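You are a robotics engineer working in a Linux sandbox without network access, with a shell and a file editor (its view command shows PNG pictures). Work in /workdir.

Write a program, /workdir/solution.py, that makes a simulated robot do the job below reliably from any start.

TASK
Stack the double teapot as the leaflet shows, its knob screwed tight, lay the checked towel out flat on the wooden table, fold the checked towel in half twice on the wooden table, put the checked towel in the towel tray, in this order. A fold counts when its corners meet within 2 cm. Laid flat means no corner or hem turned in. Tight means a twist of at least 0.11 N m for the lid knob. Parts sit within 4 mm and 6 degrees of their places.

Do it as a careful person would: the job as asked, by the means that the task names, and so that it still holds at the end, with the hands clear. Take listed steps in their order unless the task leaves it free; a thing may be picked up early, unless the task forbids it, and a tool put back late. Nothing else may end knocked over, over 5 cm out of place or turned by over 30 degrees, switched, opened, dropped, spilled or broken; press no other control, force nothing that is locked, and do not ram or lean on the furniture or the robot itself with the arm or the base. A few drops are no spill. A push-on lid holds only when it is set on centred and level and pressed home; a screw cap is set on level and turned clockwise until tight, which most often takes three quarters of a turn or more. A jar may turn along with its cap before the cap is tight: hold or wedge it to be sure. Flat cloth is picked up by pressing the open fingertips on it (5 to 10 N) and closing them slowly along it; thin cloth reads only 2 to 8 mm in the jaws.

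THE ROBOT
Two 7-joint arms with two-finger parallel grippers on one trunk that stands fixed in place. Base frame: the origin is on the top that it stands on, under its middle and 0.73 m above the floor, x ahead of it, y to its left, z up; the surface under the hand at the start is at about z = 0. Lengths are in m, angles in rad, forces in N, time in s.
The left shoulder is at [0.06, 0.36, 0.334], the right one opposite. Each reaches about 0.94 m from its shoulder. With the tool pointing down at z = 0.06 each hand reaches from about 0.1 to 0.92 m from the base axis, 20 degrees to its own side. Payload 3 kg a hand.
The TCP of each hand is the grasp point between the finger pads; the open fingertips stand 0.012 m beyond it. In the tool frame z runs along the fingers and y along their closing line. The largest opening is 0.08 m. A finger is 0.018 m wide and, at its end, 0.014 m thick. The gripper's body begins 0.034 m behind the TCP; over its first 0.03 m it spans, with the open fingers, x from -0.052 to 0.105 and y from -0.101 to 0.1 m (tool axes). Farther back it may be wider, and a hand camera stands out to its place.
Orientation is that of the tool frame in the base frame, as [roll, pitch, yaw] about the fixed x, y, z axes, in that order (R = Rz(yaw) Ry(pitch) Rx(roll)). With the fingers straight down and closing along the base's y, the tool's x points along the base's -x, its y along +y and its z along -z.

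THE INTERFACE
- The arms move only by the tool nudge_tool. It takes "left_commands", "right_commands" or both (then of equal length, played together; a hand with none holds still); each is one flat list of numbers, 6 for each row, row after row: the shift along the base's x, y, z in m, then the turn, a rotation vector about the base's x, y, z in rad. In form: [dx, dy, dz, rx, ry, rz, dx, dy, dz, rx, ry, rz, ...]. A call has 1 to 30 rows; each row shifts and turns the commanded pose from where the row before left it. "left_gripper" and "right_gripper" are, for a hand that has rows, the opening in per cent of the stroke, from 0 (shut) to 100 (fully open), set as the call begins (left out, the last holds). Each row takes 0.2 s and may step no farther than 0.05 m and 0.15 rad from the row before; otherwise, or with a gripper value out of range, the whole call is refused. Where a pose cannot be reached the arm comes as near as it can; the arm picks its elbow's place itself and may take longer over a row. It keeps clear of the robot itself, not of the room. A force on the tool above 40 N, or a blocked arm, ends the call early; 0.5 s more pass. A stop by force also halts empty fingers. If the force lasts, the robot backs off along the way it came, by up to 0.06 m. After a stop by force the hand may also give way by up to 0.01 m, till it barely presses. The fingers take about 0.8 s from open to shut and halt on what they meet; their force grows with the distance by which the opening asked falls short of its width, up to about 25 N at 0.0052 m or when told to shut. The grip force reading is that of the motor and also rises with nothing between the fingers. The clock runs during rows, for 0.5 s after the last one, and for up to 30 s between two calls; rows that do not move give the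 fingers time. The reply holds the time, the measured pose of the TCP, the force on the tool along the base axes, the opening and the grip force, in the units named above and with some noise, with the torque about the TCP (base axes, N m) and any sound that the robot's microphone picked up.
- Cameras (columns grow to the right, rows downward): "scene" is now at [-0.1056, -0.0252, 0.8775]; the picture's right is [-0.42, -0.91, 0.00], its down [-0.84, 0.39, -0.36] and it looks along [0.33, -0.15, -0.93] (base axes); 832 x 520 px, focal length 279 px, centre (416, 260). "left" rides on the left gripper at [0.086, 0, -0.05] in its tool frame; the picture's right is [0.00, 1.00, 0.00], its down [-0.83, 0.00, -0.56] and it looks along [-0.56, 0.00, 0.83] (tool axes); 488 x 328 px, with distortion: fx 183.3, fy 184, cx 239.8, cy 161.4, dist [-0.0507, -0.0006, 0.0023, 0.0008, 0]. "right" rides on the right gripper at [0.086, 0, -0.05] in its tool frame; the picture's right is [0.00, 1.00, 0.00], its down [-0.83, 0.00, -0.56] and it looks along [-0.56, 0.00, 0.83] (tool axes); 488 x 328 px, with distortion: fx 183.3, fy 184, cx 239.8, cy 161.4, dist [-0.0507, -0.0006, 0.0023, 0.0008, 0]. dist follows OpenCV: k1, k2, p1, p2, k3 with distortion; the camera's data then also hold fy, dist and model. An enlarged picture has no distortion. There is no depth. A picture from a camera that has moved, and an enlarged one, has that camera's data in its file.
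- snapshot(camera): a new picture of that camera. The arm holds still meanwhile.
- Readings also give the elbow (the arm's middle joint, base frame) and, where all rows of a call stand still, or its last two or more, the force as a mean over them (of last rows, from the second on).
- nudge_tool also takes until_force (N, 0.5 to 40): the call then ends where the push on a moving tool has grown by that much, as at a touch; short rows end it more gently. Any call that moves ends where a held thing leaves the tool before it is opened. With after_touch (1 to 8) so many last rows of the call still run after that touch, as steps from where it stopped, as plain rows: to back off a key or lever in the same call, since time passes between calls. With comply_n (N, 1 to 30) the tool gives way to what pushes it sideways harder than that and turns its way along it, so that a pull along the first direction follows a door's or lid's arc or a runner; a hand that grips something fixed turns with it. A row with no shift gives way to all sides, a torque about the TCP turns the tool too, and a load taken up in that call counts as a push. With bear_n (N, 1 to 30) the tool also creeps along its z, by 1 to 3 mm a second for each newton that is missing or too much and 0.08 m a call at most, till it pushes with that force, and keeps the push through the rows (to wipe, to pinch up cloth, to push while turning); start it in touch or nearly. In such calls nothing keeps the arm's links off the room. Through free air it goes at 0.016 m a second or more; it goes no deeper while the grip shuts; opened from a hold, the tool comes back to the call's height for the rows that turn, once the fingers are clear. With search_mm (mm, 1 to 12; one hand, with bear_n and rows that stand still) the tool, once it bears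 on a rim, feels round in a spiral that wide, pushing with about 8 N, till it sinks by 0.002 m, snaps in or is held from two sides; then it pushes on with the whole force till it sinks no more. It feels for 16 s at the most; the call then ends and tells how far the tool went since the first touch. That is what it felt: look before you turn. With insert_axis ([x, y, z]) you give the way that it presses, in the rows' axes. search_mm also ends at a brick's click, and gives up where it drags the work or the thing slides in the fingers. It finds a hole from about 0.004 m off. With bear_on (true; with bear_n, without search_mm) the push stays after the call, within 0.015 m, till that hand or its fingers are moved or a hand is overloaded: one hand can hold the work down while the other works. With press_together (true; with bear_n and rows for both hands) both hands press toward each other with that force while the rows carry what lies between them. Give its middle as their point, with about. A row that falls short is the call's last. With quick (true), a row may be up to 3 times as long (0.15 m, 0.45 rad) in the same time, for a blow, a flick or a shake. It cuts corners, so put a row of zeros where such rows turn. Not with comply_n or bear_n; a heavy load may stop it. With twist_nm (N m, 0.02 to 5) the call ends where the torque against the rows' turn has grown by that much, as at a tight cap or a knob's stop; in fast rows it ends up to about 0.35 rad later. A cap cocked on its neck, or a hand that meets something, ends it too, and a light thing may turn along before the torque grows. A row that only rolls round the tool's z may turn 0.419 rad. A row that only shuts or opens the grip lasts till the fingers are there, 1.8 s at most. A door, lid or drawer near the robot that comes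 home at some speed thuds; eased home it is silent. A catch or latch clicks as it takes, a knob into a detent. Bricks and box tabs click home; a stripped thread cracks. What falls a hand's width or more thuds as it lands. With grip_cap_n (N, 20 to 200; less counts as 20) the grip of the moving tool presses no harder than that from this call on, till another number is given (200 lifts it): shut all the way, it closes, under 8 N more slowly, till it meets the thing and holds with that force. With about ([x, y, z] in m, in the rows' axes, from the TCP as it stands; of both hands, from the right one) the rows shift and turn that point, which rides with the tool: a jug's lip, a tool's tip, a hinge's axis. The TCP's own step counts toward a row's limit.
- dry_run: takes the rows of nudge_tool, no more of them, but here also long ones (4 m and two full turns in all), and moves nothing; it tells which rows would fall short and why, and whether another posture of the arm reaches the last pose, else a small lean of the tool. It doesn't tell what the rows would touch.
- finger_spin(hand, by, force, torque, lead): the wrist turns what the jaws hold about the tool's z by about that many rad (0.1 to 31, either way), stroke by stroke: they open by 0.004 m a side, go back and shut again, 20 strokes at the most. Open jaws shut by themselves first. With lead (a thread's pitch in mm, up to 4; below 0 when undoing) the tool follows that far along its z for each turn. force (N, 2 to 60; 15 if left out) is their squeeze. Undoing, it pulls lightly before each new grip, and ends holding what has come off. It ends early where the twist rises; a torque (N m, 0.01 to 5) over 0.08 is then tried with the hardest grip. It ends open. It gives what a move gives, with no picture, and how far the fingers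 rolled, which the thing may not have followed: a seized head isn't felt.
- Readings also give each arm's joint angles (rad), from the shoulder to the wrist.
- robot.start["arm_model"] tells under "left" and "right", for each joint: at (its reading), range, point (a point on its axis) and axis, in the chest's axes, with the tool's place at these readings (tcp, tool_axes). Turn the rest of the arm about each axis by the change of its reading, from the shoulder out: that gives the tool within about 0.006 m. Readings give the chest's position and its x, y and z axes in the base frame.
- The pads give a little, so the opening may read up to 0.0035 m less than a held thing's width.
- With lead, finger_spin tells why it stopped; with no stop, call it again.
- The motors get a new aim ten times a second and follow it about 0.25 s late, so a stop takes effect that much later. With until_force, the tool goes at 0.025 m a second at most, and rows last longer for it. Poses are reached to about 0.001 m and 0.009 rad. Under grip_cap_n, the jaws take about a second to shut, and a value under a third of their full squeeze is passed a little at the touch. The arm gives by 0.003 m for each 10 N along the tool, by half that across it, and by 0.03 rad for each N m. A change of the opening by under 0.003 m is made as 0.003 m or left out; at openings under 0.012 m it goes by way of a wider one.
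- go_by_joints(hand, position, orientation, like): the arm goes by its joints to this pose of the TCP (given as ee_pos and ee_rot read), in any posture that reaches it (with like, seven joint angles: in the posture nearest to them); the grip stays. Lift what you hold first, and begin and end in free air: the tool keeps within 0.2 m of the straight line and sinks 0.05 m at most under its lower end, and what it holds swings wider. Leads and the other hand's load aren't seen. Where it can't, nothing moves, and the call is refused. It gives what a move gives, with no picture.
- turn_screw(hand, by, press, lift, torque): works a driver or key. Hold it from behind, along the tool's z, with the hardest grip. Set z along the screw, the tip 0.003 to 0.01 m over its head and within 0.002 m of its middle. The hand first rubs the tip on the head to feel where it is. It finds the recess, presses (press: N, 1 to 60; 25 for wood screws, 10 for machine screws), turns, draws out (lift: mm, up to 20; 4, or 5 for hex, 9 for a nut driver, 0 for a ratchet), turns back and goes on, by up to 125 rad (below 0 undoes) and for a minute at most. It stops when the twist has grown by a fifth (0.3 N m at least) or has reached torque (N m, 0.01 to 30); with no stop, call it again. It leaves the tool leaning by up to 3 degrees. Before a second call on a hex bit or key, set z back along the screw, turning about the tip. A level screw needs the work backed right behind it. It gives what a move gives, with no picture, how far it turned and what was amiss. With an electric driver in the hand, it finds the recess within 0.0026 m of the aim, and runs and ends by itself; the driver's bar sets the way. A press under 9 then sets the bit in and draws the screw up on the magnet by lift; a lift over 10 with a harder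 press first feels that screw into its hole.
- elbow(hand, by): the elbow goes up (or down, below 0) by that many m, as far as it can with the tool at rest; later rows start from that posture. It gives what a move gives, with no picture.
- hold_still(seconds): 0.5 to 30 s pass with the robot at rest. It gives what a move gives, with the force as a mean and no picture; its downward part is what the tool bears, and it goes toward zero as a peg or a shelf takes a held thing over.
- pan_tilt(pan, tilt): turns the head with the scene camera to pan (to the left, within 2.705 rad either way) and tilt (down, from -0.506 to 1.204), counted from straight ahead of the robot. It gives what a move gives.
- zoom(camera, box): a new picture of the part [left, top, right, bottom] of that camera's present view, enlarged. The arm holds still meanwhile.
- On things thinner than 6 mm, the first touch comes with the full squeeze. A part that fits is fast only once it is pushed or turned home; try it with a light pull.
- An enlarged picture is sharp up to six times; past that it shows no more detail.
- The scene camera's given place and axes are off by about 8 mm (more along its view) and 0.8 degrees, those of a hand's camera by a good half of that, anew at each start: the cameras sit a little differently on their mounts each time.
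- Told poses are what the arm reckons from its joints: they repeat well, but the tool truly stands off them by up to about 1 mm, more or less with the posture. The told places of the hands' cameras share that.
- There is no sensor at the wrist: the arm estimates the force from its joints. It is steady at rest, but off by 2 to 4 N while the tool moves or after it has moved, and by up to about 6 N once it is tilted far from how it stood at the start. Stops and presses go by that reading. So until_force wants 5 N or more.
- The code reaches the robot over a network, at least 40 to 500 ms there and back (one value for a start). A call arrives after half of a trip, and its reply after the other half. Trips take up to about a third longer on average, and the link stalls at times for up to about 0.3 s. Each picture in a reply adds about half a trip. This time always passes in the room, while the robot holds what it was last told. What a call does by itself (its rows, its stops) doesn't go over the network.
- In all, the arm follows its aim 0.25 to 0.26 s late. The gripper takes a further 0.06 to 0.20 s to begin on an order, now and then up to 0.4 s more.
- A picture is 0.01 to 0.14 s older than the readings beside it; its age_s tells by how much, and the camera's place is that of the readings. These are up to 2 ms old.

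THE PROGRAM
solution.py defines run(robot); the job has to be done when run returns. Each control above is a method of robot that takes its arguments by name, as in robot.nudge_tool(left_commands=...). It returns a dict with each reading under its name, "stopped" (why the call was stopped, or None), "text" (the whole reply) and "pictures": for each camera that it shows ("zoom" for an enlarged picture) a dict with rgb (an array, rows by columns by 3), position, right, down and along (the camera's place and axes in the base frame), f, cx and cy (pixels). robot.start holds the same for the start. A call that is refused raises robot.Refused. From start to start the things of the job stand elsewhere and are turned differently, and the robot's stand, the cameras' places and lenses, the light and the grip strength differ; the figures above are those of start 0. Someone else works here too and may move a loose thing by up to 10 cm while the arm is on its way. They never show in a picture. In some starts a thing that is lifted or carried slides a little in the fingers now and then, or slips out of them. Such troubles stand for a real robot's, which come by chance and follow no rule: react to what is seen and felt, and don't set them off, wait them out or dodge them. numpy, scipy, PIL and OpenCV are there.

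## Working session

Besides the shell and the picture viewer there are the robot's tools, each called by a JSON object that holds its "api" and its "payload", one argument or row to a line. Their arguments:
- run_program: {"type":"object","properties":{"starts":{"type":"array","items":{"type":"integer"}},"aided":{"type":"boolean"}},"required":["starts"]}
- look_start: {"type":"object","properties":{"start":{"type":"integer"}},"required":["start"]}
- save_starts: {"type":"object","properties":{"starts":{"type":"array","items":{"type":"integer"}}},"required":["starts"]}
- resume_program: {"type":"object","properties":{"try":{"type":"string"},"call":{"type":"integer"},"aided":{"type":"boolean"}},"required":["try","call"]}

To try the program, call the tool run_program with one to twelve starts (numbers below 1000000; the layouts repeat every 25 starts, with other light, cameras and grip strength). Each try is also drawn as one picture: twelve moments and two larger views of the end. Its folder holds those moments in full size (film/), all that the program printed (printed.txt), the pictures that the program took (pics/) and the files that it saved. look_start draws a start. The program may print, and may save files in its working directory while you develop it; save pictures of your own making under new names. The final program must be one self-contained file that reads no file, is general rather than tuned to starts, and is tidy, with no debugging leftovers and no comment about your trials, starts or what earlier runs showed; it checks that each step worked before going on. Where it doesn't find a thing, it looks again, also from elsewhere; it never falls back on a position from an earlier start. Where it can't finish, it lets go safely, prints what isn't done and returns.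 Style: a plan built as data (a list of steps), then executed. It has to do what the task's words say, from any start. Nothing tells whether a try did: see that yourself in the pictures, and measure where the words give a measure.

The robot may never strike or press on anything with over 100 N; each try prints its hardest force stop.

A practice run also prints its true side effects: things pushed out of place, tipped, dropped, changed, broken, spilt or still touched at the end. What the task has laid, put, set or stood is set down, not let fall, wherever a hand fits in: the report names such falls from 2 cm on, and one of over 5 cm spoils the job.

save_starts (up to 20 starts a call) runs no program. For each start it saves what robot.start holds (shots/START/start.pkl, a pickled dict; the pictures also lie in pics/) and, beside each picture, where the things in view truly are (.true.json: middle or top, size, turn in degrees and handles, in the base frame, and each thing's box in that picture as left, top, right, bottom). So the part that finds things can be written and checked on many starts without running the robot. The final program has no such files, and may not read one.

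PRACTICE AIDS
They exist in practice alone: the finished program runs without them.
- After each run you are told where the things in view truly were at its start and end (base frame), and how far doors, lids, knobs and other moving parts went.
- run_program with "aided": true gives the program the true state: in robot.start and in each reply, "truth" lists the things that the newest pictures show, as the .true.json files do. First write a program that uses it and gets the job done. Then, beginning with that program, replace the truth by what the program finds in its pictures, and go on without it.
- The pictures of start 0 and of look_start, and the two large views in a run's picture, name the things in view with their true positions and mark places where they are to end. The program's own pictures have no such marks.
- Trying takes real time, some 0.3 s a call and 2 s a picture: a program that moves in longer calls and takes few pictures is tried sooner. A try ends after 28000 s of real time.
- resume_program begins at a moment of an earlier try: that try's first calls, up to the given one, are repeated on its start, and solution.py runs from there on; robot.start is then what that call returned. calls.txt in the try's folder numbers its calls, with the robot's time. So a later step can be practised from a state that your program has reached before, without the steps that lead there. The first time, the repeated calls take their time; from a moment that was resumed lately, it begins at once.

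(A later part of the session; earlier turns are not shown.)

```bash
cd /workdir && cat src/h_survey.py src/i_grasp.py src/j_teapot.py
```

```text
# ---------------------------------------------------------------- looking for the things

PARTS = [TEAPOT, LID, STRAINER, KNOB, COLLAR]
LOOKALIKES = [KNOB, COLLAR]
SURE = 0.33
PARKED = Pose(np.array([0.48, 0.51, 0.2]), tool_rot(rad(200)))
# Poses from which the kettle's rim shows how the camera sits: yaw from the arm's direction, height, shift in the tool's x and y.
RIM_VIEWS = [(225, 0.29, -0.06, 0), (320, 0.21, -0.02, 0.03), (225, 0.17, 0, -0.02), (115, 0.21, -0.01, 0.03)]


def overhead(scene, point, height=0.44):
    """A pose of the right hand from which its camera looks nearly straight down on the point."""
    out = scene.table.out
    return within_reach(scene.right, Pose(at_height(point - 0.03 * out, height), tool_rot(scene.table.facing + np.pi, unit(-UP - 0.2 * out))))


def go_over(scene, point, height):
    scene.travel(scene.right, overhead(scene, point, height), gap=STROKE)
    scene.right.unwind()


def look_at_patch(scene, middle, along=0.185, out=0.125):
    return look(scene.right, at_height(middle, 0) + box([-along, -out, 0], [along, out, 0]) @ [scene.table.along, scene.table.out, UP])


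def hide_thing(views, kind, pose):
    for view, hull in itertools.product(views, kind.hulls):
        view.hide(carry(pose, hull))


def spot_kettle(scene):
    """A wide view of the table, and about where the kettle is in it."""
    arm = scene.right
    for azimuth in rad([15, -15, 45]):
        lookout = Pose(at_height(arm.shoulder + 0.5 * heading(azimuth), 0.47), tool_rot(azimuth + rad(190), unit(-UP - 0.2 * heading(azimuth))))
        scene.rig.follow({hand: [within_reach(hand, Pose(at_height(hand.pose.p, max(hand.pose.p[2], 0.38)), hand.pose.R)), goal]
                          for hand, goal in ((arm, lookout), (scene.left, PARKED))}, gap=STROKE)
        arm.unwind()
        view = look(arm)
        scene.table = Table([view])
        spots = candidates(KETTLE, [view], scene.table.spots(arm.shoulder, 0.9, 2), 1)
        if spots:
            return view, spots[0]
    raise Trouble("the kettle is not in view")


def calibrate(scene):
    """Measures the kettle's place and the error of the camera's mount from views of the kettle's rim."""
    arm, kettle, rim = scene.right, scene.things[KETTLE], KETTLE.edges[:2]
    views, poses = [], []
    for yaw, height, x, y in RIM_VIEWS:
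        R = tool_rot(arm.azimuth(kettle.p) + rad(yaw))
        scene.travel(arm, within_reach(arm, Pose(at_height(kettle.p, height) + R @ [x, y, 0], R)))
        views.append(look(arm, ball(kettle.p + UP * KETTLE.height, 0.062)))
        poses.append(fit(KETTLE, [shifted(kettle, UP * z) for z in (-0.008, 0, 0.008)], views[-1:], 0.016, 0.003, LEVEL)[1])

    def errors(x, found, size):
        pose = shifted(kettle, np.r_[x[6:], 0])
        return np.concatenate([robust_misfit(pose, view.remount(x[:6]), f, size) for view, f in zip(views, found)] + [x[:3] / 0.004, x[3:6] / 0.008])

    x = np.r_[arm.mount, 0, 0]
    for size in (3.0, 0.8, 0.6):
        found = [matches(rim, pose, view, 0.0008) for pose, view in zip(poses, views)]
        x = least_squares(errors, x, args=(found, size), x_scale=0.001).x
        errors(x, found, size)
        poses = [shifted(kettle, np.r_[x[6:], 0])] * len(views)
    if min(quality(rim, poses[0], [view]) for view in views) < 0.45:
        raise Trouble("the views of the kettle do not agree")
    arm.mount, scene.things[KETTLE] = x[:6], poses[0]


def survey(scene):
    """Finds the table's edge, the board, the leaflet, the tray, the kettle and the loose parts."""
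    arm = scene.right
    scene.things.clear()
    wide, spot = spot_kettle(scene)
    out, along = scene.table.out, scene.table.along
    middle = spot + 0.05 * along + 0.07 * out
    arm.go(overhead(scene, middle))
    whole = look_at_patch(scene, middle, 0.4, 0.26)
    tiles = [look_at_patch(scene, middle + 0.17 * i * along + 0.11 * j * out) for i in (-1, 1) for j in (-1, 1)]
    found = detect(KETTLE, [whole], scene.table.spots(middle, 0.4))
    if not found or found[0][0] < SURE:
        raise Trouble("the kettle is not in view")
    kettle = found[0][1]
    scene.things[KETTLE] = Pose(at_height(kettle.p + UP * 0.1 @ kettle.R.T, BOARD_TOP), np.eye(3))
    score, leaflet = find_leaflet([wide, whole], kettle.p + 0.14 * along - 0.22 * out, scene.table.facing)
    scene.leaflet = leaflet if score > 0.7 else None
    calibrate(scene)
    for view in [wide, whole] + tiles:
        view.remount(arm.mount)
    scene.table, scene.tray = Table([wide, whole]), find_tray([wide])
    scene.board = find_board([whole], scene.things[KETTLE], scene.table.facing)
    scene.things[KETTLE] = with_limbs(KETTLE, scene.things[KETTLE], tiles)[1]
    hide_thing(tiles, KETTLE, scene.things[KETTLE])
    for kind in PARTS:
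        found = detect(kind, tiles, scene.table.spots(middle, 0.5))
        if found and found[0][0] > 0.4:
            scene.things[kind] = with_limbs(kind, found[0][1], tiles)[1] if kind.limbs else found[0][1]
            hide_thing(tiles, kind, scene.things[kind])
    for kind in PARTS:
        if kind not in scene.things:
            seek(scene, kind, middle, tiles)


def close_views(scene, kind, pose):
    """Two pictures of a thing from close by, taken where nothing hides it; none if there is no such place."""
    arm, middle = scene.right, carry(pose, kind.centre)
    if arm.winding > 1.2:
        go_over(scene, middle, 0.38)
    points, options = scene.obstacles(without=[kind]), []
    above = points[points[:, 2] > middle[2]].tolist() + [-UP]
    for lean, rises in ((0, (0.1, 0.15)), (15, (0.1, 0.15, 0.2)), (30, (0.12, 0.18, 0.25))):
        for yaw, rise in itertools.product(rad(np.arange(0, 360, 20)), rises):
            R = tool_rot(yaw, leaning(heading(arm.azimuth(middle)), rad(lean)))
            pair = [within_reach(arm, Pose(middle + R @ [-0.02, side, -rise - kind.height / 2], R)) for side in (-0.045, 0.045)]
            if not all(arm.reaches(tool) and hand_pixels(tool, middle[None])[0, 1] < 195 for tool in pair):
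                continue
            room = min(scene.room(arm, tool, STROKE, points) for tool in pair)
            sight = min(segment_distance(np.array(above), middle, carry(tool, HAND_CAMERA.p)).min() for tool in pair) - kind.radius
            if room > 0.012:
                options.append((60 * min(sight, 0.005) - 0.3 * abs(arm.roll(pair[0]) - arm.roll(arm.pose)) - 6 * rise, pair))
        if options:
            break
    views = []
    for tool in sorted(best(options)[0][1] if options else [], key=lambda tool: norm(tool.p - arm.pose.p)):
        scene.travel(arm, tool, gap=STROKE)
        views.append(look(arm, ball(middle, norm(kind.solid - kind.centre).max() + 0.015)))
    return views


def inspect(scene, kind, pose):
    """Measures a thing that should be near the pose; tells whether it is there. If its lookalike is, the two swap places."""
    views, middle = close_views(scene, kind, pose), carry(pose, kind.centre)
    scene.things.pop(kind, None)
    kinds = LOOKALIKES if kind in LOOKALIKES and middle[2] < 0.09 and COLLAR not in scene.stacked else [kind]
    score, pose, found = best([fit_resting(other, middle, views, 0.012, 0.005, True) + (other,) for other in kinds])[0] if views else (0.0, pose, kind)
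    if score > SURE:
        if found in scene.things:
            scene.things[kind] = scene.things[found]
        scene.things[found] = with_limbs(found, pose, views)[1] if found.limbs else pose
    return score > SURE and found is kind


def seek(scene, kind, near, views=()):
    """Looks for a loose part, first near a point and then from other places over the table."""
    scene.things.pop(kind, None)
    out, along, kettle = scene.table.out, scene.table.along, scene.things[KETTLE].p
    places = [near, near + 0.12 * along] + [kettle + a * along + b * out for a, b in ((0.2, 0.12), (-0.15, 0.12), (0.2, -0.1), (-0.15, -0.1), (-0.45, 0))]
    for place in [None] * bool(views) + places:
        if place is not None:
            go_over(scene, place, 0.36)
            views = [look_at_patch(scene, place, 0.21, 0.15)]
            scene.table.extend(views)
            for other, pose in scene.things.items():
                hide_thing(views, other, pose)
        for score, pose in detect(kind, views, scene.table.spots(near, 0.9))[:2]:
            if score > 0.2 and inspect(scene, kind, pose):
                return
    raise Trouble("the %s is nowhere to be seen" % kind.name)


def locate(scene, kind):
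    """The pose of a loose part as it is now."""
    last = scene.things.get(kind, scene.things[KETTLE])
    if not any(kind in scene.things and inspect(scene, kind, scene.things[kind]) for _ in LOOKALIKES):
        seek(scene, kind, last.p)
    return scene.things[kind]


# ---------------------------------------------------------------- taking and setting down the teapot's parts

# touch: height on the part at which the fingers take it; base: what it goes on; rise: its foot above that of its base;
# lean: the largest angle in degrees between the hand and its axis at which it is held well enough to be stacked.
Handling = namedtuple("Handling", "touch width base rise lean")
HANDLING = {TEAPOT: Handling(0.073, 0.060, KETTLE, 0.092, 20), STRAINER: Handling(0.050, 0.059, TEAPOT, 0.037, 20),
            LID: Handling(0.030, 0.004, STRAINER, 0.048, 20), COLLAR: Handling(0.006, 0.0285, LID, 0.022, 0),
            KNOB: Handling(0.012, 0.025, LID, 0.032, 10), UNDERSIDES[STRAINER]: Handling(0.046, 0.0428, None, 0, 0)}
STACK = [TEAPOT, STRAINER, LID, COLLAR, KNOB]
LEANS = (0, 10, 20, 35, 45, 55, 62, 70, 80, 90, 100, 110)
Load = namedtuple("Load", "kind pose")


def opening(kind):
    return min(STROKE, max(HANDLING[kind].width + 0.018, 0.03))


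def backed_off(kind, tool):
    """The tool drawn back till the fingers are clear of the part."""
    return shifted(tool, -tool.R[:, 2] * (kind.height - HANDLING[kind].touch + 0.022))


def holds(arm):
    if arm.load is not None and abs(arm.gap - HANDLING[arm.load.kind].width + 0.0005) > 0.0025 + 0.03 * arm.gap:
        arm.load = None
    return arm.load is not None


def crowding(scene, kind, tool, points):
    """The cost of working at a pose: 0 with room to spare, infinite where the arm cannot."""
    arm = scene.right
    poses = [tool, backed_off(kind, tool)]
    if not all(arm.reaches(pose) for pose in poses):
        return np.inf
    room = min(scene.room(arm, pose, opening(kind), points) for pose in poses)
    return np.inf if room < -0.001 else 150 * max(0.014 - room, 0) + 5 * (room < 0.002)


def choose_grasp(scene, kind, pose, things, most_lean, onward=lambda load: 0):
    """The cheapest way to take a part from among these things, or None; onward tells the cost of what follows."""
    arm, axis = scene.right, pose.R[:, 2]
    beneath = scene.stacked if pose.p[2] > 0.06 else []
    points = np.vstack([scene.obstacles(things, [kind] + beneath)] + [carry(pose, limb) for limb in kind.hulls[1:] if kind.limbs])
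    level = unit(np.cross(UP, axis) + [1e-6, 0, 0])
    options = []
    for spin, lean in itertools.product(rad(np.arange(0, 360, 15)), {rad(way * lean) for lean in LEANS if lean <= most_lean for way in (1, -1)}):
        closing = turn(axis * spin) @ level
        pointing = turn(closing * lean) @ -axis
        R, deep = np.column_stack([np.cross(closing, pointing), closing, pointing]), abs(lean) > 0.5
        for aside in (0, -0.005, 0.005) if pointing[2] < -0.4 and abs(closing[2]) < 0.45 else ():
            tool = Pose(pose.p + axis * HANDLING[kind].touch + R @ [aside, 0, 0 if deep else -0.007], R)
            awkward = 6 * abs(lean) + 3 * abs(closing[2]) + 2 * (1 + pointing[2]) + 500 * abs(aside)
            options.append((awkward + 0.2 * abs(arm.roll(tool) - arm.roll(arm.pose)), tool, 0.009 if deep else 0.0035))
    cheapest, choice = np.inf, None
    for cost, tool, spare in sorted(options, key=lambda option: option[0]):
        if cost > cheapest:
            break
        under_fingers = min(scene.headroom(tool, gap)[0] for gap in (opening(kind), HANDLING[kind].width))
        under_palm = 0.034 + ((carry(pose, kind.hulls[0]) - tool.p) @ tool.R[:, 2]).min()
        lift = max(0.001 - under_fingers, 0.002 - under_palm, 0)
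        if lift < spare:
            tool = shifted(tool, -lift * tool.R[:, 2])
            cost += 400 * lift + crowding(scene, kind, tool, points)
            cost += onward(Load(kind, compose(inverse(tool), pose))) if cost < cheapest else 0
            if cost < cheapest:
                cheapest, choice = cost, tool
    return choice


def choose_setting(scene, load, goals, points):
    """The cost and the tool's pose for the easiest of these poses of the held part."""
    arm = scene.right
    tools = [compose(goal, inverse(load.pose)) for goal in goals]
    costs = [crowding(scene, load.kind, tool, points) + 0.2 * abs(arm.roll(tool) - arm.roll(arm.pose)) + max(abs(arm.roll(tool)) - 2.2, 0) for tool in tools]
    return min(zip(costs, tools), key=lambda option: option[0], default=(np.inf, None))


def spun(pose):
    return [Pose(pose.p, turned(angle) @ pose.R) for angle in rad(np.arange(0, 360, 20))]


def feel_way(arm, goal, beyond=0.0, force=6.0):
    """Moves straight to the goal, and up to beyond past it, till it touches; tells whether it got to the goal."""
    way = unit(goal.p - arm.pose.p)
    for more in (0, 1.5, 3):
        rest = goal.p + beyond * way - arm.pose.p
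        arm.nudge(rest, int(norm(rest) / 0.004) + 1, until_force=force + more)
        if (goal.p - arm.pose.p) @ way < 0.003:
            return True
    return False


def pick(scene, kind, tool):
    """Takes a part and lifts it, after a last look that it is still where it was."""
    arm, pose = scene.right, scene.things[kind]
    roomy = scene.room(arm, backed_off(kind, tool), STROKE, scene.obstacles(without=[kind])) > 0.006
    scene.travel(arm, backed_off(kind, tool), gap=STROKE if roomy else opening(kind))
    views = [look(arm, ball(carry(pose, kind.centre), 1.3 * norm(kind.solid - kind.centre).max()))]
    seen = fit(kind, [pose], views, 0.004, 0, FLAT)[1]
    if quality(kind.edges, seen, views) < 0.27 or norm(seen.p - pose.p) > 0.003:
        found_again, scene.missed_at, seen = norm(pose.p - scene.missed_at) < 0.003, pose.p, pose
        if not found_again:
            raise Trouble("the %s is no longer where it was" % kind.name)
    tool = shifted(tool, seen.p - pose.p)
    arm.go(backed_off(kind, tool), gap=opening(kind))
    if not feel_way(arm, tool, force=9.0):
        if norm(arm.pose.p - tool.p) > 0.011:
            raise Trouble("the fingers met something above the " + kind.name)
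        arm.nudge(UP * 0.004)
        arm.nudge(-UP * 0.0005)
    arm.set_gap(0)
    local = compose(inverse(arm.pose), seen)
    arm.load = Load(kind, shifted(local, [0, -carry(local, UP * HANDLING[kind].touch)[1], 0]))
    if holds(arm):
        del scene.things[kind]
        arm.go(within_reach(arm, shifted(arm.pose, UP * (0.06 if pose.p[2] > 0.06 else 0.03))), speed=0.1)
    if not holds(arm):
        scene.things[kind] = pose
        raise Trouble("the fingers missed the " + kind.name)


def release(scene):
    """Lets go of the part where it is and draws the fingers off it."""
    arm, kind = scene.right, scene.right.load.kind
    scene.things[kind], arm.load = compose(arm.pose, arm.load.pose), None
    arm.set_gap(opening(kind))
    arm.go(backed_off(kind, arm.pose), speed=0.1)


def seen_in_hand(scene, view):
    """Corrects the held part's pose in the hand where a picture shows that it has slid or swung."""
    arm, kind = scene.right, scene.right.load.kind
    pose = compose(arm.pose, arm.load.pose)
    unmoved = quality(kind.edges, refine(kind.edges, pose, [view], (0.0002, 0.0002, 0.0001, 0.003, 0.003, 1e-4), (0.001, 0.0006)), [view])
    swung = [about(pose, UP * HANDLING[kind].touch, turn(arm.load.pose.R[1] * angle)) for angle in rad([0, -5, 5, -10, 10, -17, 17])]
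    found = fit(kind, swung, [view], 0.006, 0.006, thorough=True)[1]
    if quality(kind.edges, found, [view]) > max(unmoved + 0.06, 0.3):
        arm.load = Load(kind, compose(inverse(arm.pose), found))
    hide_thing([view], kind, compose(arm.pose, arm.load.pose))


def free_places(scene, kind, things, shun=-UP):
    """Upright poses on bare, flat wood from which the part is easily taken while these things stand."""
    arm, table = scene.right, scene.table
    spots = GRID[::5, ::5][grown(table.bare, -(kind.radius + 0.02) / CELL)[::5, ::5]]
    spots[:, 2] = BOARD_TOP * (scene.off_board(spots) < 0)
    size = norm(kind.solid[:, :2]).max()
    apart = cKDTree(scene.obstacles(without=[kind])[:, :2]).query(spots[:, :2])[0] - size
    spots = spots[(np.abs(scene.off_board(spots)) > kind.radius + 0.01) & (apart > 0.03) & (spots @ table.out < table.edge - 0.07) & (norm(spots - shun) > 0.2)]
    kettle, radii = scene.things[KETTLE].p, norm((spots - arm.shoulder)[:, :2])
    behind = (radii > arm.radius(kettle)) & (np.abs(wrap(arm.azimuth(spots) - arm.azimuth(kettle))) < 0.33)
    costs = norm(spots - kettle) + 3 * np.maximum(np.abs(radii - 0.52) - 0.12, 0) + 0.2 * behind
    places = (Pose(spot, np.eye(3)) for spot in spots[np.argsort(costs)][:150:2])
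    return list(itertools.islice((place for place in places if choose_grasp(scene, kind, place, things, 0)), 8))


def set_down(scene, goals):
    """Sets the held part down at the easiest of these poses."""
    arm, kind = scene.right, scene.right.load.kind
    cost, tool = choose_setting(scene, arm.load, goals, scene.obstacles())
    if np.isinf(cost):
        raise Trouble("no room to set the %s down" % kind.name)
    scene.travel(arm, shifted(tool, UP * 0.02))
    feel_way(arm, tool, 0.006)
    release(scene)


def let_go(scene):
    """Sets down what is still held."""
    if holds(scene.right):
        set_down(scene, [goal for place in free_places(scene, scene.right.load.kind, scene.things) for goal in spun(place)])


def lying_at(kind, place, R):
    return Pose(at_height(place.p - R @ kind.centre, place.p[2] - (kind.solid @ R[2]).min()), R)


def move_part(scene, kind, goals_for):
    """Takes a part and sets it down in one of the poses that are given for the way it is held; tells whether the arm can."""
    points, costs = scene.obstacles(without=[kind]), {}

    def onward(load):
        key = tuple(load.pose.R[:, 2].round(2))
        if key not in costs:
            costs[key] = choose_setting(scene, load, goals_for(load), points)[0]
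        return costs[key]

    tool = choose_grasp(scene, kind, scene.things[kind], scene.things, LEANS[-1], onward)
    if tool is not None:
        pick(scene, kind, tool)
        set_down(scene, goals_for(scene.right.load))
    return tool is not None


def lay_on_side(scene, kind, places):
    """Takes a part that stands upside down by its foot and lays it on its side; tells whether the arm can."""
    twin, over = UNDERSIDES[kind], turned_over(kind)

    def goals_for(load):
        spin = np.pi / 2 - bearing(load.pose.R[1])
        return [lying_at(twin, place, turned(yaw) @ turn([0, way * rad(78), 0]) @ turned(spin))
                for place, yaw, way in itertools.product(places[:4], rad(np.arange(0, 360, 30)), (1, -1))]

    scene.things[twin] = compose(scene.things.pop(kind), over)
    try:
        return move_part(scene, twin, goals_for)
    finally:
        if twin in scene.things:
            scene.things[kind] = compose(scene.things.pop(twin), over)


def move_to_handy_place(scene, kind, places):
    """Moves a part to one of the places, upright if the hand can do that in one go, else turned so that it can next time."""
    pose = scene.things[kind]
    if kind is STRAINER and tilt_of(pose) > rad(135):
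        return lay_on_side(scene, kind, places)
    upright = [goal for place in places for goal in spun(place)]
    lying = [lying_at(kind, place, turned(scene.right.azimuth(place.p) + np.pi + aside - bearing(pose.R[:, 2])) @ pose.R)
             for place, aside in itertools.product(places, (0, -0.8, 0.8))]
    return move_part(scene, kind, lambda load: upright) or move_part(scene, kind, lambda load: lying)


def set_aside(scene, kind, things):
    """Moves a part to where it is easily taken while these things stand; if it is hemmed in, moves a neighbour instead."""
    pose = scene.things[kind]
    if move_to_handy_place(scene, kind, free_places(scene, kind, things)):
        return
    gaps = {other: norm(place.p - pose.p) - other.radius for other, place in scene.things.items() if other is not kind and other not in scene.stacked}
    for other in sorted(gaps, key=gaps.get):
        if gaps[other] < 0.13:
            locate(scene, other)
            if move_to_handy_place(scene, other, free_places(scene, other, things, pose.p)):
                return
    raise Trouble("no way to take the " + kind.name)


# ---------------------------------------------------------------- the teapot

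SCREW_STROKE, ROLL_START = 5.2, -3.3
# The teapot is set this far anticlockwise, since tightening the knob turns it back a little.
SCREW_DRAG = rad(1.8)
# How far the arm gives along the tool for each newton.
GIVE = 0.00046
STUD_FOOT = 0.217


def seat_of(kind, things):
    """The pose that a part is to have in the stack."""
    base = HANDLING[kind].base
    mouth = carry(things[base], UP * base.height)
    return Pose(mouth + UP * (HANDLING[kind].rise - base.height), turned(bearing(things[KETTLE].R[:, 0]) + SCREW_DRAG))


def settings(scene, kind):
    seat = seat_of(kind, scene.things)
    return [seat] if kind.limbs else spun(seat)


def finished_stack(scene):
    """The things as they will stand when all is stacked."""
    things = dict(scene.things)
    for kind in STACK:
        things[kind] = things[kind] if kind in scene.stacked else seat_of(kind, things)
    return things


def clear_the_way(scene):
    """Moves the parts that the growing stack would put out of the arm's reach."""
    let_go(scene)
    stack = finished_stack(scene)
    for index, kind in list(enumerate(STACK))[1:]:
        things = dict(scene.things)
        things.update({earlier: stack[earlier] for earlier in STACK[:index]})

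        def blocked():
            return choose_grasp(scene, kind, scene.things[kind], things, HANDLING[kind].lean) is None

        if kind not in scene.things or tilt_of(scene.things[kind]) > rad(35) or blocked():
            for _ in range(4):
                locate(scene, kind)
                if not blocked():
                    break
                set_aside(scene, kind, things)


def fetch(scene, kind):
    """Takes a part in such a way that it can be put in its place."""
    let_go(scene)
    for _ in range(5):
        pose, points = locate(scene, kind), scene.obstacles(without=scene.stacked + [kind])
        goals = settings(scene, kind)[::3]
        tool = choose_grasp(scene, kind, pose, scene.things, HANDLING[kind].lean, lambda load: choose_setting(scene, load, goals, points)[0])
        if tool is not None:
            return pick(scene, kind, tool)
        set_aside(scene, kind, scene.things)
    raise Trouble("no way to take the " + kind.name)


def find_stack_again(scene):
    """Looks from higher up for the stack, which is not where it was."""
    arm, top = scene.right, scene.stacked[-1]
    pose = scene.things[top]
    scene.travel(arm, within_reach(arm, Pose(carry(pose, UP * (top.height + 0.2)) - 0.09 * arm.pose.R[:, 0], arm.pose.R)))
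    view = look(arm, ball(carry(pose, top.centre), 0.17))
    if arm.load is not None:
        hide_thing([view], arm.load.kind, compose(arm.pose, arm.load.pose))
    score, found = fit(top, [scan(top.edges, pose, [view], 0.004, 0.12, 0)[1]], [view], 0.005, 0, FLAT)
    if score < 0.25:
        raise Trouble("the %s is not in view" % top.name)
    for kind in scene.stacked:
        scene.things[kind] = shifted(scene.things[kind], found.p - pose.p)
    if top.limbs:
        scene.things[top] = with_limbs(top, found, [view])[1]


def line_up(scene, kind):
    """Brings the held part over its place, measuring both in one picture; gives the tool's pose with the part seated."""
    arm, base = scene.right, HANDLING[kind].base
    for attempt in range(3):
        cost, tool = choose_setting(scene, arm.load, settings(scene, kind), scene.obstacles(without=scene.stacked))
        if np.isinf(cost):
            raise Trouble("the %s cannot be brought to its place as it is held" % kind.name)
        hover = UP * (base.height - HANDLING[kind].rise + 0.012)
        scene.travel(arm, shifted(tool, hover - 1.1 * kind.radius * unit(at_height(tool.R[:, 0], 0))))
        if not holds(arm):
            raise Trouble("the %s has left the fingers" % kind.name)
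        held = compose(arm.pose, arm.load.pose)
        view = look(arm, np.vstack([tube(carry(held, kind.hulls[0]), 7), carry(scene.things[base], base.edges[1][1] * [1.2, 1.2, 1])]))
        seen_in_hand(scene, view)
        score, found = fit(base, [scene.things[base]], [view], 0.005, 0, FLAT)
        if score > SURE:
            scene.things[base] = found
            held, seat = compose(arm.pose, arm.load.pose), seat_of(kind, scene.things)
            R = seat.R if kind.limbs else swing(held.R[:, 2], UP) @ held.R
            tool = compose(Pose(seat.p, R), inverse(arm.load.pose))
            arm.go(shifted(tool, hover), speed=0.1)
            arm.go(shifted(tool, hover - UP * 0.006))
            return tool
        find_stack_again(scene)
    raise Trouble("the %s is not clearly seen" % base.name)


def feel_round(arm, seated):
    """Feels for the opening with a part that has come down on its rim; tells whether it went in."""
    with contextlib.suppress(Trouble):
        arm.nudge(0 * UP, 2, bear_n=6, search_mm=5, insert_axis=[0, 0, -1])
    return holds(arm) and arm.pose.p[2] < seated.p[2] + 0.003


def stack(scene, kind):
    """Puts a part in its place in the stack and checks that it sits there."""
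    arm = scene.right
    if not holds(arm) or arm.load.kind is not kind:
        fetch(scene, kind)
    for _ in range(2):
        seated = line_up(scene, kind)
        if feel_way(arm, seated, 0.005) or feel_round(arm, seated):
            break
        arm.go(shifted(arm.pose, UP * 0.025), speed=0.1)
    else:
        let_go(scene)
        raise Trouble("the %s does not go into its place" % kind.name)
    release(scene)
    if not inspect(scene, kind, scene.things[kind]):
        raise Trouble("the %s is not on the stack" % kind.name)
    pose, seat = scene.things[kind], seat_of(kind, scene.things)
    off = carry(pose, kind.centre) - carry(seat, kind.centre)
    askew = norm(rotvec(pose.R @ seat.R.T)) if kind.limbs else tilt_of(pose)
    if norm(off[:2]) > 0.0035 or abs(off[2]) > 0.0035 or askew > rad(5 if kind.radius > 0.02 else 9):
        raise Trouble("the %s does not sit right" % kind.name)
    scene.stacked.append(kind)


def screw_knob(scene):
    """Screws the knob down while pressing on it, which keeps the lid from turning along, and tries whether it is tight."""
    arm = scene.right
    stud = at_height(carry(scene.things[KNOB], KNOB.centre) + carry(scene.things[LID], UP * LID.height), 0) / 2 + UP * STUD_FOOT

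    def stroke(height, press, angle, **options):
        back = arm.reading("joint angles")[6] - (ROLL_START if angle > 2 else min(0.0, arm.reading("joint angles")[6]))
        arm.set_gap(0.038)
        arm.go(Pose(stud + UP * height, tool_rot(tool_yaw(arm.pose.R))))
        arm.nudge(0 * UP, int(back / 0.4) + 1, back)
        if abs(arm.set_gap(0) - HANDLING[KNOB].width) > 0.004:
            raise Trouble("the knob is not between the fingers")
        arm.nudge(-UP * GIVE * press, 2 + (press > 12), rest=int(press > 12))
        tight = arm.nudge(-UP * 0.0001 * angle, int(angle / (0.38 if angle > 2 else 0.12)) + 1, -angle, **options)
        arm.go(Pose(stud + UP * height, arm.pose.R), speed=0.02)
        return tight

    scene.travel(arm, Pose(stud + UP * 0.045, tool_rot(tool_yaw(arm.pose.R))), gap=0.038)
    for strokes in (5, 2, 2):
        for _ in range(strokes):
            stroke(0.019, 10, SCREW_STROKE)
        stroke(0.0135, 26, 1.2)
        if stroke(0.0135, 22, 0.5, twist_nm=0.13):
            break
    else:
        raise Trouble("the knob does not get tight")
    arm.set_gap(0.045)
    arm.go(shifted(arm.pose, UP * 0.05), speed=0.1)
```

```bash
cd /workdir && cat src/a_geom.py src/b_arm.py src/g_scene.py src/z_plan.py src/f_table.py; grep -n hem_middle dev/x_w.py
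```

```text
"""Stacks the double teapot, screws its knob tight, lays the towel flat, folds it twice and puts it in the tray.

The right hand's camera finds everything: the rigid parts by fitting their outlines, the towel by its colours.
PLAN, at the end of this file, lists the steps; each one checks its own result and is repeated where it fails.
Lengths are in metres and angles in radians, in the base frame, unless it says otherwise.
"""
import contextlib
import itertools
from collections import namedtuple

import cv2
import numpy as np
from scipy.ndimage import gaussian_filter1d, minimum_filter1d
from scipy.optimize import least_squares
from scipy.spatial import cKDTree
from scipy.spatial.transform import Rotation

# ---------------------------------------------------------------- geometry

UP = np.array([0.0, 0.0, 1.0])
Pose = namedtuple("Pose", "p R")
rad = np.radians


class Trouble(Exception):
    """A step did not work out and may be tried again."""


class Undone(Trouble):
    """What an earlier step achieved no longer holds."""


def norm(v):
    return np.linalg.norm(v, axis=-1)


def unit(v):
    v = np.asarray(v, float)
    return v / np.maximum(norm(v), 1e-12)[..., None]


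def wrap(angle):
    return (angle + np.pi) % (2 * np.pi) - np.pi


def heading(angle):
    angle = np.asarray(angle, float)
    return np.stack([np.cos(angle), np.sin(angle), 0 * angle], -1)


def bearing(v):
    return np.arctan2(v[..., 1], v[..., 0])


def at_height(p, z):
    return np.array([p[0], p[1], z])


def level(v):
    return unit(at_height(v, 0))


def leaning(direction, angle):
    return np.sin(angle) * direction - np.cos(angle) * UP


def turn(rotvec):
    return Rotation.from_rotvec(rotvec).as_matrix()


def turned(angle):
    return turn(UP * angle)


def rotvec(R):
    return Rotation.from_matrix(R).as_rotvec()


def angle_between(a, b):
    return np.arctan2(norm(np.cross(a, b)), np.dot(a, b))


def swing(a, b):
    """The least rotation that takes direction a to direction b."""
    return turn(unit(np.cross(a, b)) * angle_between(a, b))


def tool_rot(yaw, pointing=-UP):
    """Tool axes with the camera side toward yaw, leaned so that the fingers point as given."""
    c, s = np.cos(yaw), np.sin(yaw)
    return swing(-UP, pointing) @ np.array([[c, s, 0], [s, -c, 0], [0, 0, -1.0]])


def tool_yaw(R):
    return bearing(swing(R[:, 2], -UP) @ R[:, 0])


def compose(a, b):
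    return Pose(a.p + a.R @ b.p, a.R @ b.R)


def inverse(a):
    return Pose(-a.R.T @ a.p, a.R.T)


def shifted(pose, by):
    return Pose(pose.p + by, pose.R)


def about(pose, pivot, R):
    """The pose turned about a point, with both the point and the turn given in its own frame."""
    return compose(pose, Pose(pivot - R @ pivot, R))


def carry(pose, points):
    return pose.p + np.asarray(points) @ pose.R.T


# ---------------------------------------------------------------- arms

UPPER_ARM, FOREARM, WRIST_BACK, WRIST_SIDE = 0.3266, 0.3928, 0.207, 0.088
STROKE = 0.08


class Rig:
    """The robot with its latest readings."""

    def __init__(self, robot):
        self.robot = robot
        self.state = dict(robot.start)
        self.left, self.right = Arm(self, "left", rad(135)), Arm(self, "right", rad(225))

    def call(self, control, **arguments):
        reply = getattr(self.robot, control)(**arguments)
        self.state.update(reply)
        return reply

    def play(self, rows, gap=None, **options):
        """Plays rows, given by arm. Tells whether a stop that was asked for ended them."""
        count = len(next(iter(rows.values())))
        for part in np.array_split(np.arange(count), (count + 29) // 30):
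            arguments = dict(options)
            for arm, own in rows.items():
                arguments[arm.name + "_commands"] = np.asarray(own, float)[part].ravel().tolist()
                if gap is not None:
                    arguments[arm.name + "_gripper"] = float(np.clip(100 * gap / STROKE, 0, 100))
            stopped = self.call("nudge_tool", **arguments)["stopped"]
            if stopped and ("as was asked" in stopped or "by the amount" in stopped):
                return True
            if stopped:
                raise Trouble(stopped)
        return False

    def follow(self, paths, speed=0.22, **options):
        """Moves arms together through their poses, easing in and out at each."""
        rows = {arm: [] for arm in paths}
        last = {arm: arm.pose for arm in paths}
        for goals in zip(*paths.values()):
            legs = {arm: arm.leg(last[arm], goal) for arm, goal in zip(paths, goals)}
            for arm, own in paced(legs, speed).items():
                rows[arm] += own
            last = dict(zip(paths, goals))
        self.play(rows, **options)
        for arm, goal in last.items():
            if norm(arm.pose.p - goal.p) > 0.015:
                raise Trouble("the %s arm falls short" % arm.name)

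    def allows(self, paths):
        """Asks the robot whether its arms could go through these poses."""
        rows = {arm.name + "_commands": np.ravel([row_between(a, b) for a, b in zip([arm.pose] + poses, poses)]).tolist()
                for arm, poses in paths.items()}
        return not any("fall short" in key for key in self.robot.dry_run(**rows))


def row_between(a, b):
    return np.r_[b.p - a.p, rotvec(b.R @ a.R.T)]


def paced(legs, speed):
    """Rows for legs (functions from 0..1 to poses) that start and end slowly."""
    effort = 0.0
    for leg in legs.values():
        poses = [leg(u) for u in np.linspace(0, 1, 9)]
        steps = np.array([row_between(a, b) for a, b in zip(poses, poses[1:])])
        effort = max(effort, 8 * norm(steps[:, :3]).max() / (0.2 * speed), 8 * norm(steps[:, 3:]).max() / 0.14)
    for count in itertools.count(1):
        shares = np.minimum(0.5 * np.minimum(np.arange(1, count + 1), np.arange(count, 0, -1)), 1.0)
        if shares.sum() >= effort:
            break
    marks = np.r_[0, np.cumsum(shares) / shares.sum()]
    poses = {arm: [leg(u) for u in marks] for arm, leg in legs.items()}
    return {arm: [row_between(a, b) for a, b in zip(own, own[1:])] for arm, own in poses.items()}


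class Arm:
    def __init__(self, rig, name, middle_yaw):
        self.rig, self.name, self.middle_yaw = rig, name, middle_yaw
        self.shoulder = np.array(rig.state["chest position"]) + rig.state["arm_model"][name]["point"][0]
        self.mount, self.wood, self.load = np.zeros(6), None, None

    def reading(self, key):
        return np.array(self.rig.state[self.name + "_" + key], float)

    @property
    def pose(self):
        return Pose(self.reading("ee_pos"), Rotation.from_euler("xyz", self.reading("ee_rot")).as_matrix())

    @property
    def gap(self):
        return float(self.reading("finger_gap"))

    def azimuth(self, p):
        return bearing(p - self.shoulder)

    def radius(self, p):
        return norm((p - self.shoulder)[:2])

    def roll(self, pose):
        """How far the last joint stands from the middle of its range."""
        return wrap(tool_yaw(pose.R) - self.azimuth(pose.p) - self.middle_yaw)

    def joints(self, pose):
        """Elbow and wrist for a pose, and how far the wrist is from the shoulder."""
        outward = unit(np.cross(pose.R[:, 2], heading(self.azimuth(pose.p) - np.pi / 2))) * -1
        wrist = pose.p - WRIST_BACK * pose.R[:, 2] - WRIST_SIDE * outward
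        span, along = norm(wrist - self.shoulder), unit(wrist - self.shoulder)
        run = min((UPPER_ARM ** 2 - FOREARM ** 2 + span ** 2) / (2 * span), UPPER_ARM)
        rise = np.sqrt(max(UPPER_ARM ** 2 - run ** 2, 0))
        return self.shoulder + run * along + rise * unit(UP - along[2] * along), wrist, span

    def strain(self, pose):
        """1 where the arm would be stretched too far, -1 where it would be cramped or its elbow swing far back, else 0."""
        elbow, _, span = self.joints(pose)
        return int(span > 0.712) - int(span < 0.215 or (elbow - self.shoulder) @ heading(self.azimuth(pose.p)) < -0.165)

    def reaches(self, pose):
        return not self.strain(pose) and abs(self.roll(pose)) < rad(152)

    def leg(self, a, b):
        """The way between two poses: straight if short, else round the shoulder."""
        start, sweep = self.azimuth(a.p), wrap(self.azimuth(b.p) - self.azimuth(a.p))
        yaw, spin = tool_yaw(a.R), sweep + self.roll(b) - self.roll(a)
        near = min(self.radius(a.p), self.radius(b.p))
        curved = self.radius((a.p + b.p) / 2) < min(near, 0.36) - 0.01

        def pose_at(u):
            p = a.p + u * (b.p - a.p)
            if curved:
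                reach = self.radius(a.p) + u * (self.radius(b.p) - self.radius(a.p))
                p = at_height(self.shoulder + reach * heading(start + u * sweep), p[2])
            return Pose(p, tool_rot(yaw + u * spin, unit((1 - u) * a.R[:, 2] + u * b.R[:, 2])))

        return pose_at

    def go(self, *poses, **options):
        return self.rig.follow({self: poses}, **options)

    def nudge(self, by, count=1, spin=0.0, rest=0, **options):
        rows = [np.r_[np.asarray(by) / count, UP * spin / count]] * count + [np.zeros(6)] * rest
        return self.rig.play({self: rows}, **options)

    @property
    def winding(self):
        return abs(self.reading("joint angles")[2])

    def unwind(self):
        """In free air: brings the elbow back in line with the hand, if it has wandered round."""
        pose, joints, side = self.pose, self.reading("joint angles"), np.sign(-self.shoulder[1])
        if self.winding > 0.6:
            upper = self.joints(pose)[0] - self.shoulder
            joints[[0, 1, 2, 4, 6]] = (side * self.azimuth(pose.p), np.arctan2(upper @ heading(self.azimuth(pose.p)), upper[2]),
                                       0, 0, -np.pi / 4 - side * self.roll(pose))
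            with contextlib.suppress(self.rig.robot.Refused):
                self.rig.call("go_by_joints", hand=self.name, position=pose.p.tolist(), orientation=self.reading("ee_rot").tolist(), like=joints.tolist())

    def set_gap(self, gap):
        self.nudge(0 * UP, gap=gap)
        return self.gap


# ---------------------------------------------------------------- what stands where, and ways round it

def box_distance(points, low, high):
    beyond = np.maximum(low - points, points - high)
    return norm(np.maximum(beyond, 0)) + np.minimum(beyond.max(-1), 0)


def segment_distance(points, a, b):
    share = np.clip((points - a) @ (b - a) / ((b - a) @ (b - a) + 1e-12), 0, 1)
    return norm(points - a - share[:, None] * (b - a))


def within_reach(arm, pose):
    """The pose, drawn toward the shoulder or pushed from it till the arm reaches it."""
    step = -0.008 * arm.strain(pose) * heading(arm.azimuth(pose.p))
    for _ in range(40):
        if not arm.strain(pose):
            break
        pose = shifted(pose, step)
    return pose


class Scene:
    """The robot and all that it knows of the table."""

    def __init__(self, robot):
        self.rig = Rig(robot)
        self.left, self.right = self.arms = self.rig.left, self.rig.right
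        self.table = self.board = self.leaflet = self.tray = self.towel = self.outline = None
        self.things, self.stacked, self.missed_at = {}, [KETTLE], -UP

    def obstacles(self, things=None, without=()):
        """Points on all that stands on the table."""
        things = self.things if things is None else things
        solids = [(pose, kind.solid) for kind, pose in things.items() if kind not in without]
        solids += [(self.leaflet, LEAFLET_SOLID), (self.tray, TRAY_RIM)]
        return np.vstack([-UP] + [carry(pose, points) for pose, points in solids if pose is not None])

    def off_board(self, points):
        """How far points are outside the board's outline."""
        if self.board is None:
            return np.ones(points.shape[:-1])
        return box_distance(carry(inverse(self.board), points)[..., :2], -BOARD_HALF, BOARD_HALF)

    def headroom(self, tool, gap):
        """How far the fingers, and the rest of the hand, are above table and board."""
        corners = carry(tool, np.array([box(*corner) for corner in hand_boxes(gap)]))
        heights = (corners[..., 2] - BOARD_TOP * (self.off_board(corners) < 0.003)).min(1)
        return heights[:4].min(), heights[4:].min()

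    def room(self, arm, tool, gap, points):
        """The least distance from the hand and the arm to the points."""
        elbow, wrist, _ = arm.joints(tool)
        knuckle = tool.p - WRIST_BACK * tool.R[:, 2]
        links = min(segment_distance(points, a, b).min() - radius
                    for a, b, radius in ((knuckle, wrist, 0.068), (wrist, elbow, 0.078), (elbow, arm.shoulder, 0.08)))
        local = carry(inverse(tool), points[norm(points - tool.p) < 0.25])
        hand = box_distance(local[:, None], *hand_boxes(gap).transpose(1, 0, 2)).min(initial=0.1)
        return min(links, hand, wrist[2] - 0.08, self.headroom(tool, gap)[1])

    def travel(self, arm, goal, **options):
        """Moves the arm to the goal by the lowest way that is clear, also for what it holds."""
        points, gap = self.obstacles(), max(arm.gap, options.get("gap", 0))
        tree, ways = cKDTree(points), []

        def room(tool):
            if arm.load is None:
                return self.room(arm, tool, gap, points)
            held = carry(compose(tool, arm.load.pose), arm.load.kind.solid)
            return min(tree.query(held)[0].min(), held[:, 2].min() + 0.002, self.room(arm, tool, gap, points))

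        start = arm.pose
        if norm(row_between(start, goal)) < 0.004 and abs(options.get("gap", arm.gap) - arm.gap) < 0.003:
            return
        ends = [(end.p, 0.7 * room(end) - 0.001) for end in (start, goal)]
        for height in (0, 0.12, 0.17, 0.22, 0.27, 0.32, 0.38):
            stops = [within_reach(arm, Pose(at_height(end.p, height), end.R)) for end in (start, goal) if height > end.p[2] + 0.01] + [goal]
            poses = [arm.leg(a, b)(u) for a, b in zip([start] + stops, stops)
                     for u in np.linspace(0, 1, 3 + int(norm(b.p - a.p) / 0.02 + abs(arm.roll(b) - arm.roll(a)) / 0.2))]
            slack = min(room(pose) - min([0.02] + [least + 0.15 * norm(pose.p - p) for p, least in ends]) for pose in poses)
            ways.append((slack, stops))
            if slack >= 0:
                break
        slack, stops = best(ways)[0]
        if slack < -0.012:
            raise Trouble("no clear way for the %s arm" % arm.name)
        arm.go(*stops, **options)


# ---------------------------------------------------------------- the plan

Step = namedtuple("Step", "name action arguments tries")
PLAN = [
    Step("find the things", survey, (), 3),
    Step("move parts that would be hard to reach", clear_the_way, (), 6),
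    Step("set the teapot on the kettle", stack, (TEAPOT,), 5),
    Step("put the strainer in the teapot", stack, (STRAINER,), 5),
    Step("put the lid on the strainer", stack, (LID,), 5),
    Step("put the collar on the stud", stack, (COLLAR,), 5),
    Step("put the knob on the stud", stack, (KNOB,), 5),
    Step("screw the knob tight", screw_knob, (), 2),
    Step("find the tray", find_the_tray, (), 2),
    Step("lay the towel out flat", lay_flat, (), 6),
    Step("pull the towel square", square_up, (), 3),
    Step("fold the towel once", fold_once, (), 6),
    Step("fold the towel again", fold_twice, (), 6),
    Step("turn the folded towel about", turn_about, (), 3),
    Step("put the towel in the tray", put_in_tray, (), 4),
]


def back_off(scene):
    """Draws the hands up from whatever went wrong; empty fingers open first."""
    for arm in (scene.right, scene.left):
        if arm.pose.p[2] < 0.3:
            if not holds(arm):
                arm.set_gap(min(arm.gap + 0.015, STROKE))
            arm.go(within_reach(arm, shifted(arm.pose, -0.04 * arm.pose.R[:, 2])), speed=0.1)


def trouble_with(scene, name, action, *arguments):
    """Runs an action; gives what went wrong, or None."""
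    try:
        action(scene, *arguments)
    except (Trouble, scene.rig.robot.Refused, ValueError, LookupError) as trouble:
        print("%s: %s" % (name, trouble))
        return trouble
    return None


def carry_out(scene, plan):
    """Works through the steps, repeating those that fail or come undone; gives the steps that are left."""
    index, failures = 0, [0] * len(plan)
    while index < len(plan) and failures[index] < plan[index].tries:
        step = plan[index]
        trouble = trouble_with(scene, step.name, step.action, *step.arguments)
        if trouble is None:
            index += 1
        elif isinstance(trouble, Undone):
            index -= 1
        else:
            failures[index] += 1
            scene.outline = None
            for remedy in (put_down, back_off):
                trouble_with(scene, "backing off", remedy)
    return plan[index:]


def run(robot):
    scene = Scene(robot)
    left = carry_out(scene, PLAN)
    trouble_with(scene, "letting go", let_go)
    print("Not done: " + "; ".join(step.name for step in left) if left else "The job is done.")
# ---------------------------------------------------------------- the table

CELL = 0.005
GRID = np.stack(np.meshgrid(np.arange(-0.15, 1.15, CELL), np.arange(-1.1, 0.6, CELL), [0.0]), -1)[:, :, 0]


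def painted(views, colour, points=GRID):
    return np.any([view.paint(colour, points) for view in views], axis=0)


def largest(mask):
    _, labels, stats, _ = cv2.connectedComponentsWithStats(mask.astype(np.uint8))
    return labels == 1 + stats[1:, cv2.CC_STAT_AREA].argmax() if len(stats) > 1 else mask


def grown(mask, cells):
    """The mask grown by that many cells, or shrunk if they are below 0."""
    return (cv2.dilate if cells > 0 else cv2.erode)(mask.astype(np.uint8), disc(abs(cells))) > 0


def filled(mask):
    return cv2.fillConvexPoly(np.zeros(mask.shape, np.uint8), cv2.convexHull(cv2.findNonZero(mask.astype(np.uint8))), 1) > 0


class Table:
    """Its top as far as it was seen, with the directions out (to the front edge) and along (to the right)."""

    def __init__(self, views):
        self.bare = largest(grown(grown(painted(views, "wood"), -1), 1))
        if self.bare.sum() * CELL ** 2 < 0.1:
            raise Trouble("the table is not in view")
        self.top = filled(self.bare)
        rim = GRID[self.bare & grown(~self.bare & painted(views, "cool") & ~grown(self.top, -5), 2)]
        angles = rad(np.arange(-20, 66, 0.5))
        depths = rim @ heading(angles).T
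        limits = np.percentile(depths, 95, axis=0)
        index = np.exp(-np.abs(depths - limits) / 0.012).sum(0).argmax()
        self.facing, self.edge = angles[index], np.median(depths[depths[:, index] > limits[index] - 0.025, index]) - CELL / 2
        self.out, self.along = heading(self.facing), heading(self.facing - np.pi / 2)

    def extend(self, views):
        self.top = filled(largest(self.top | grown(grown(painted(views, "wood"), -2), 2)))

    def at_edge(self, point, beyond=0.0):
        return point + (self.edge + beyond - point @ self.out) * self.out

    def measure_edge(self, view, point):
        """Measures the edge more finely near the point, if the view shows it there: the wood's warmth ends at it."""
        steps = np.arange(-0.025, 0.025, 0.0005)
        points = self.at_edge(at_height(point, 0)) + np.arange(-0.2, 0.2, 0.005)[:, None, None] * self.along + steps[:, None] * self.out
        points = points[view.sees(points).all(1)]
        warmth = sample(view.rgb[..., 1] - view.rgb[..., 2], view.project(points))
        drops = -gaussian_filter1d(warmth, 4, order=1)
        found = steps[drops.argmax(1)][view.paint("wood", points)[:, :40].any(1) & ~view.paint("check", points)[:, 30:].any(1)]
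        if len(found) > 12 and np.median(np.abs(found - np.median(found))) < 0.004:
            self.edge += np.median(found)

    def spots(self, middle, reach, every=1):
        points = GRID[::every, ::every][grown(self.top, 2)[::every, ::every]]
        return points[(norm((points - middle)[:, :2]) < reach) & (norm(points) > 0.2)]


def find_tray(views):
    """The tray's pose, with y along its length, or None unless all of it is in view."""
    points = GRID[largest(grown(grown(painted(views, "yellow", GRID + UP * TRAY_TOP), -1), 1))]
    if len(points) < 100:
        return None
    middle, size, angle = cv2.minAreaRect(points[:, :2].astype(np.float32))
    if np.abs(np.sort(size) - 2 * TRAY_HALF).max() > 0.025:
        return None
    return Pose(at_height(middle, 0), turned(rad(angle) + (size[0] > size[1]) * np.pi / 2))
```

```bash
cd /workdir && cat src/d_shapes.py | grep -n -i "leaflet" ; grep -n -i "leaflet" src/e_fit.py; ls runs/181_start210; grep -n -i "block" runs/181_start210/calls.txt | head; grep -i "leaflet" runs/181_start210/log.txt | head -5; cat runs/181_start210/printed.txt | head -20
```

```text
97:LEAFLET_FACE = np.array([-0.0965, 0, 0.265])
98:LEAFLET_SOLID = np.vstack([sheet([x, -0.21, 0], [0, 0.42, 0], LEAFLET_FACE * [way, 1, 1], 0.025) for x, way in ((0, 1), (-0.193, -1))])
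99:LEAFLET_COLOURS = [("light", np.vstack([np.linspace([0, -0.2, 0], [0, 0.2, 0], 11) + share * LEAFLET_FACE for share in (0.03, 0.3)])),
182:def find_leaflet(views, near, facing):
183:    """Score and pose of the foot of the leaflet's front."""
186:        scores = colour_share(LEAFLET_COLOURS, views, lambda points: spots[:, None] + points @ R.T)
calls.txt
film
film.png
mount.json
pics
printed.txt
solution.py
put the collar on the stud: stopped in row 7 (right hand): the held thing left the tool; the commanded pose is now the measured one
put the collar on the stud: the collar is nowhere to be seen
put the collar on the stud: stopped in row 8 (right hand): the arm was blocked (forearm on something outside); the commanded pose is now the measured one
backing off: stopped in row 3 (right hand): the arm was blocked (forearm on something outside); the commanded pose is now the measured one
put the collar on the stud: stopped in row 9 (right hand): the arm was blocked (forearm on something outside); the commanded pose is now the measured one
backing off: stopped in row 4 (right hand): the arm was blocked (forearm on something outside); the commanded pose is now the measured one
put the collar on the stud: the collar is nowhere to be seen
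Not done: put the collar on the stud; put the knob on the stud; screw the knob tight; find the tray; lay the towel out flat; pull the towel square; fold the towel once; fold the towel again; turn the folded towel about; put the towel in the traygrep: runs/181_start210/log.txt: No such file or directory
```

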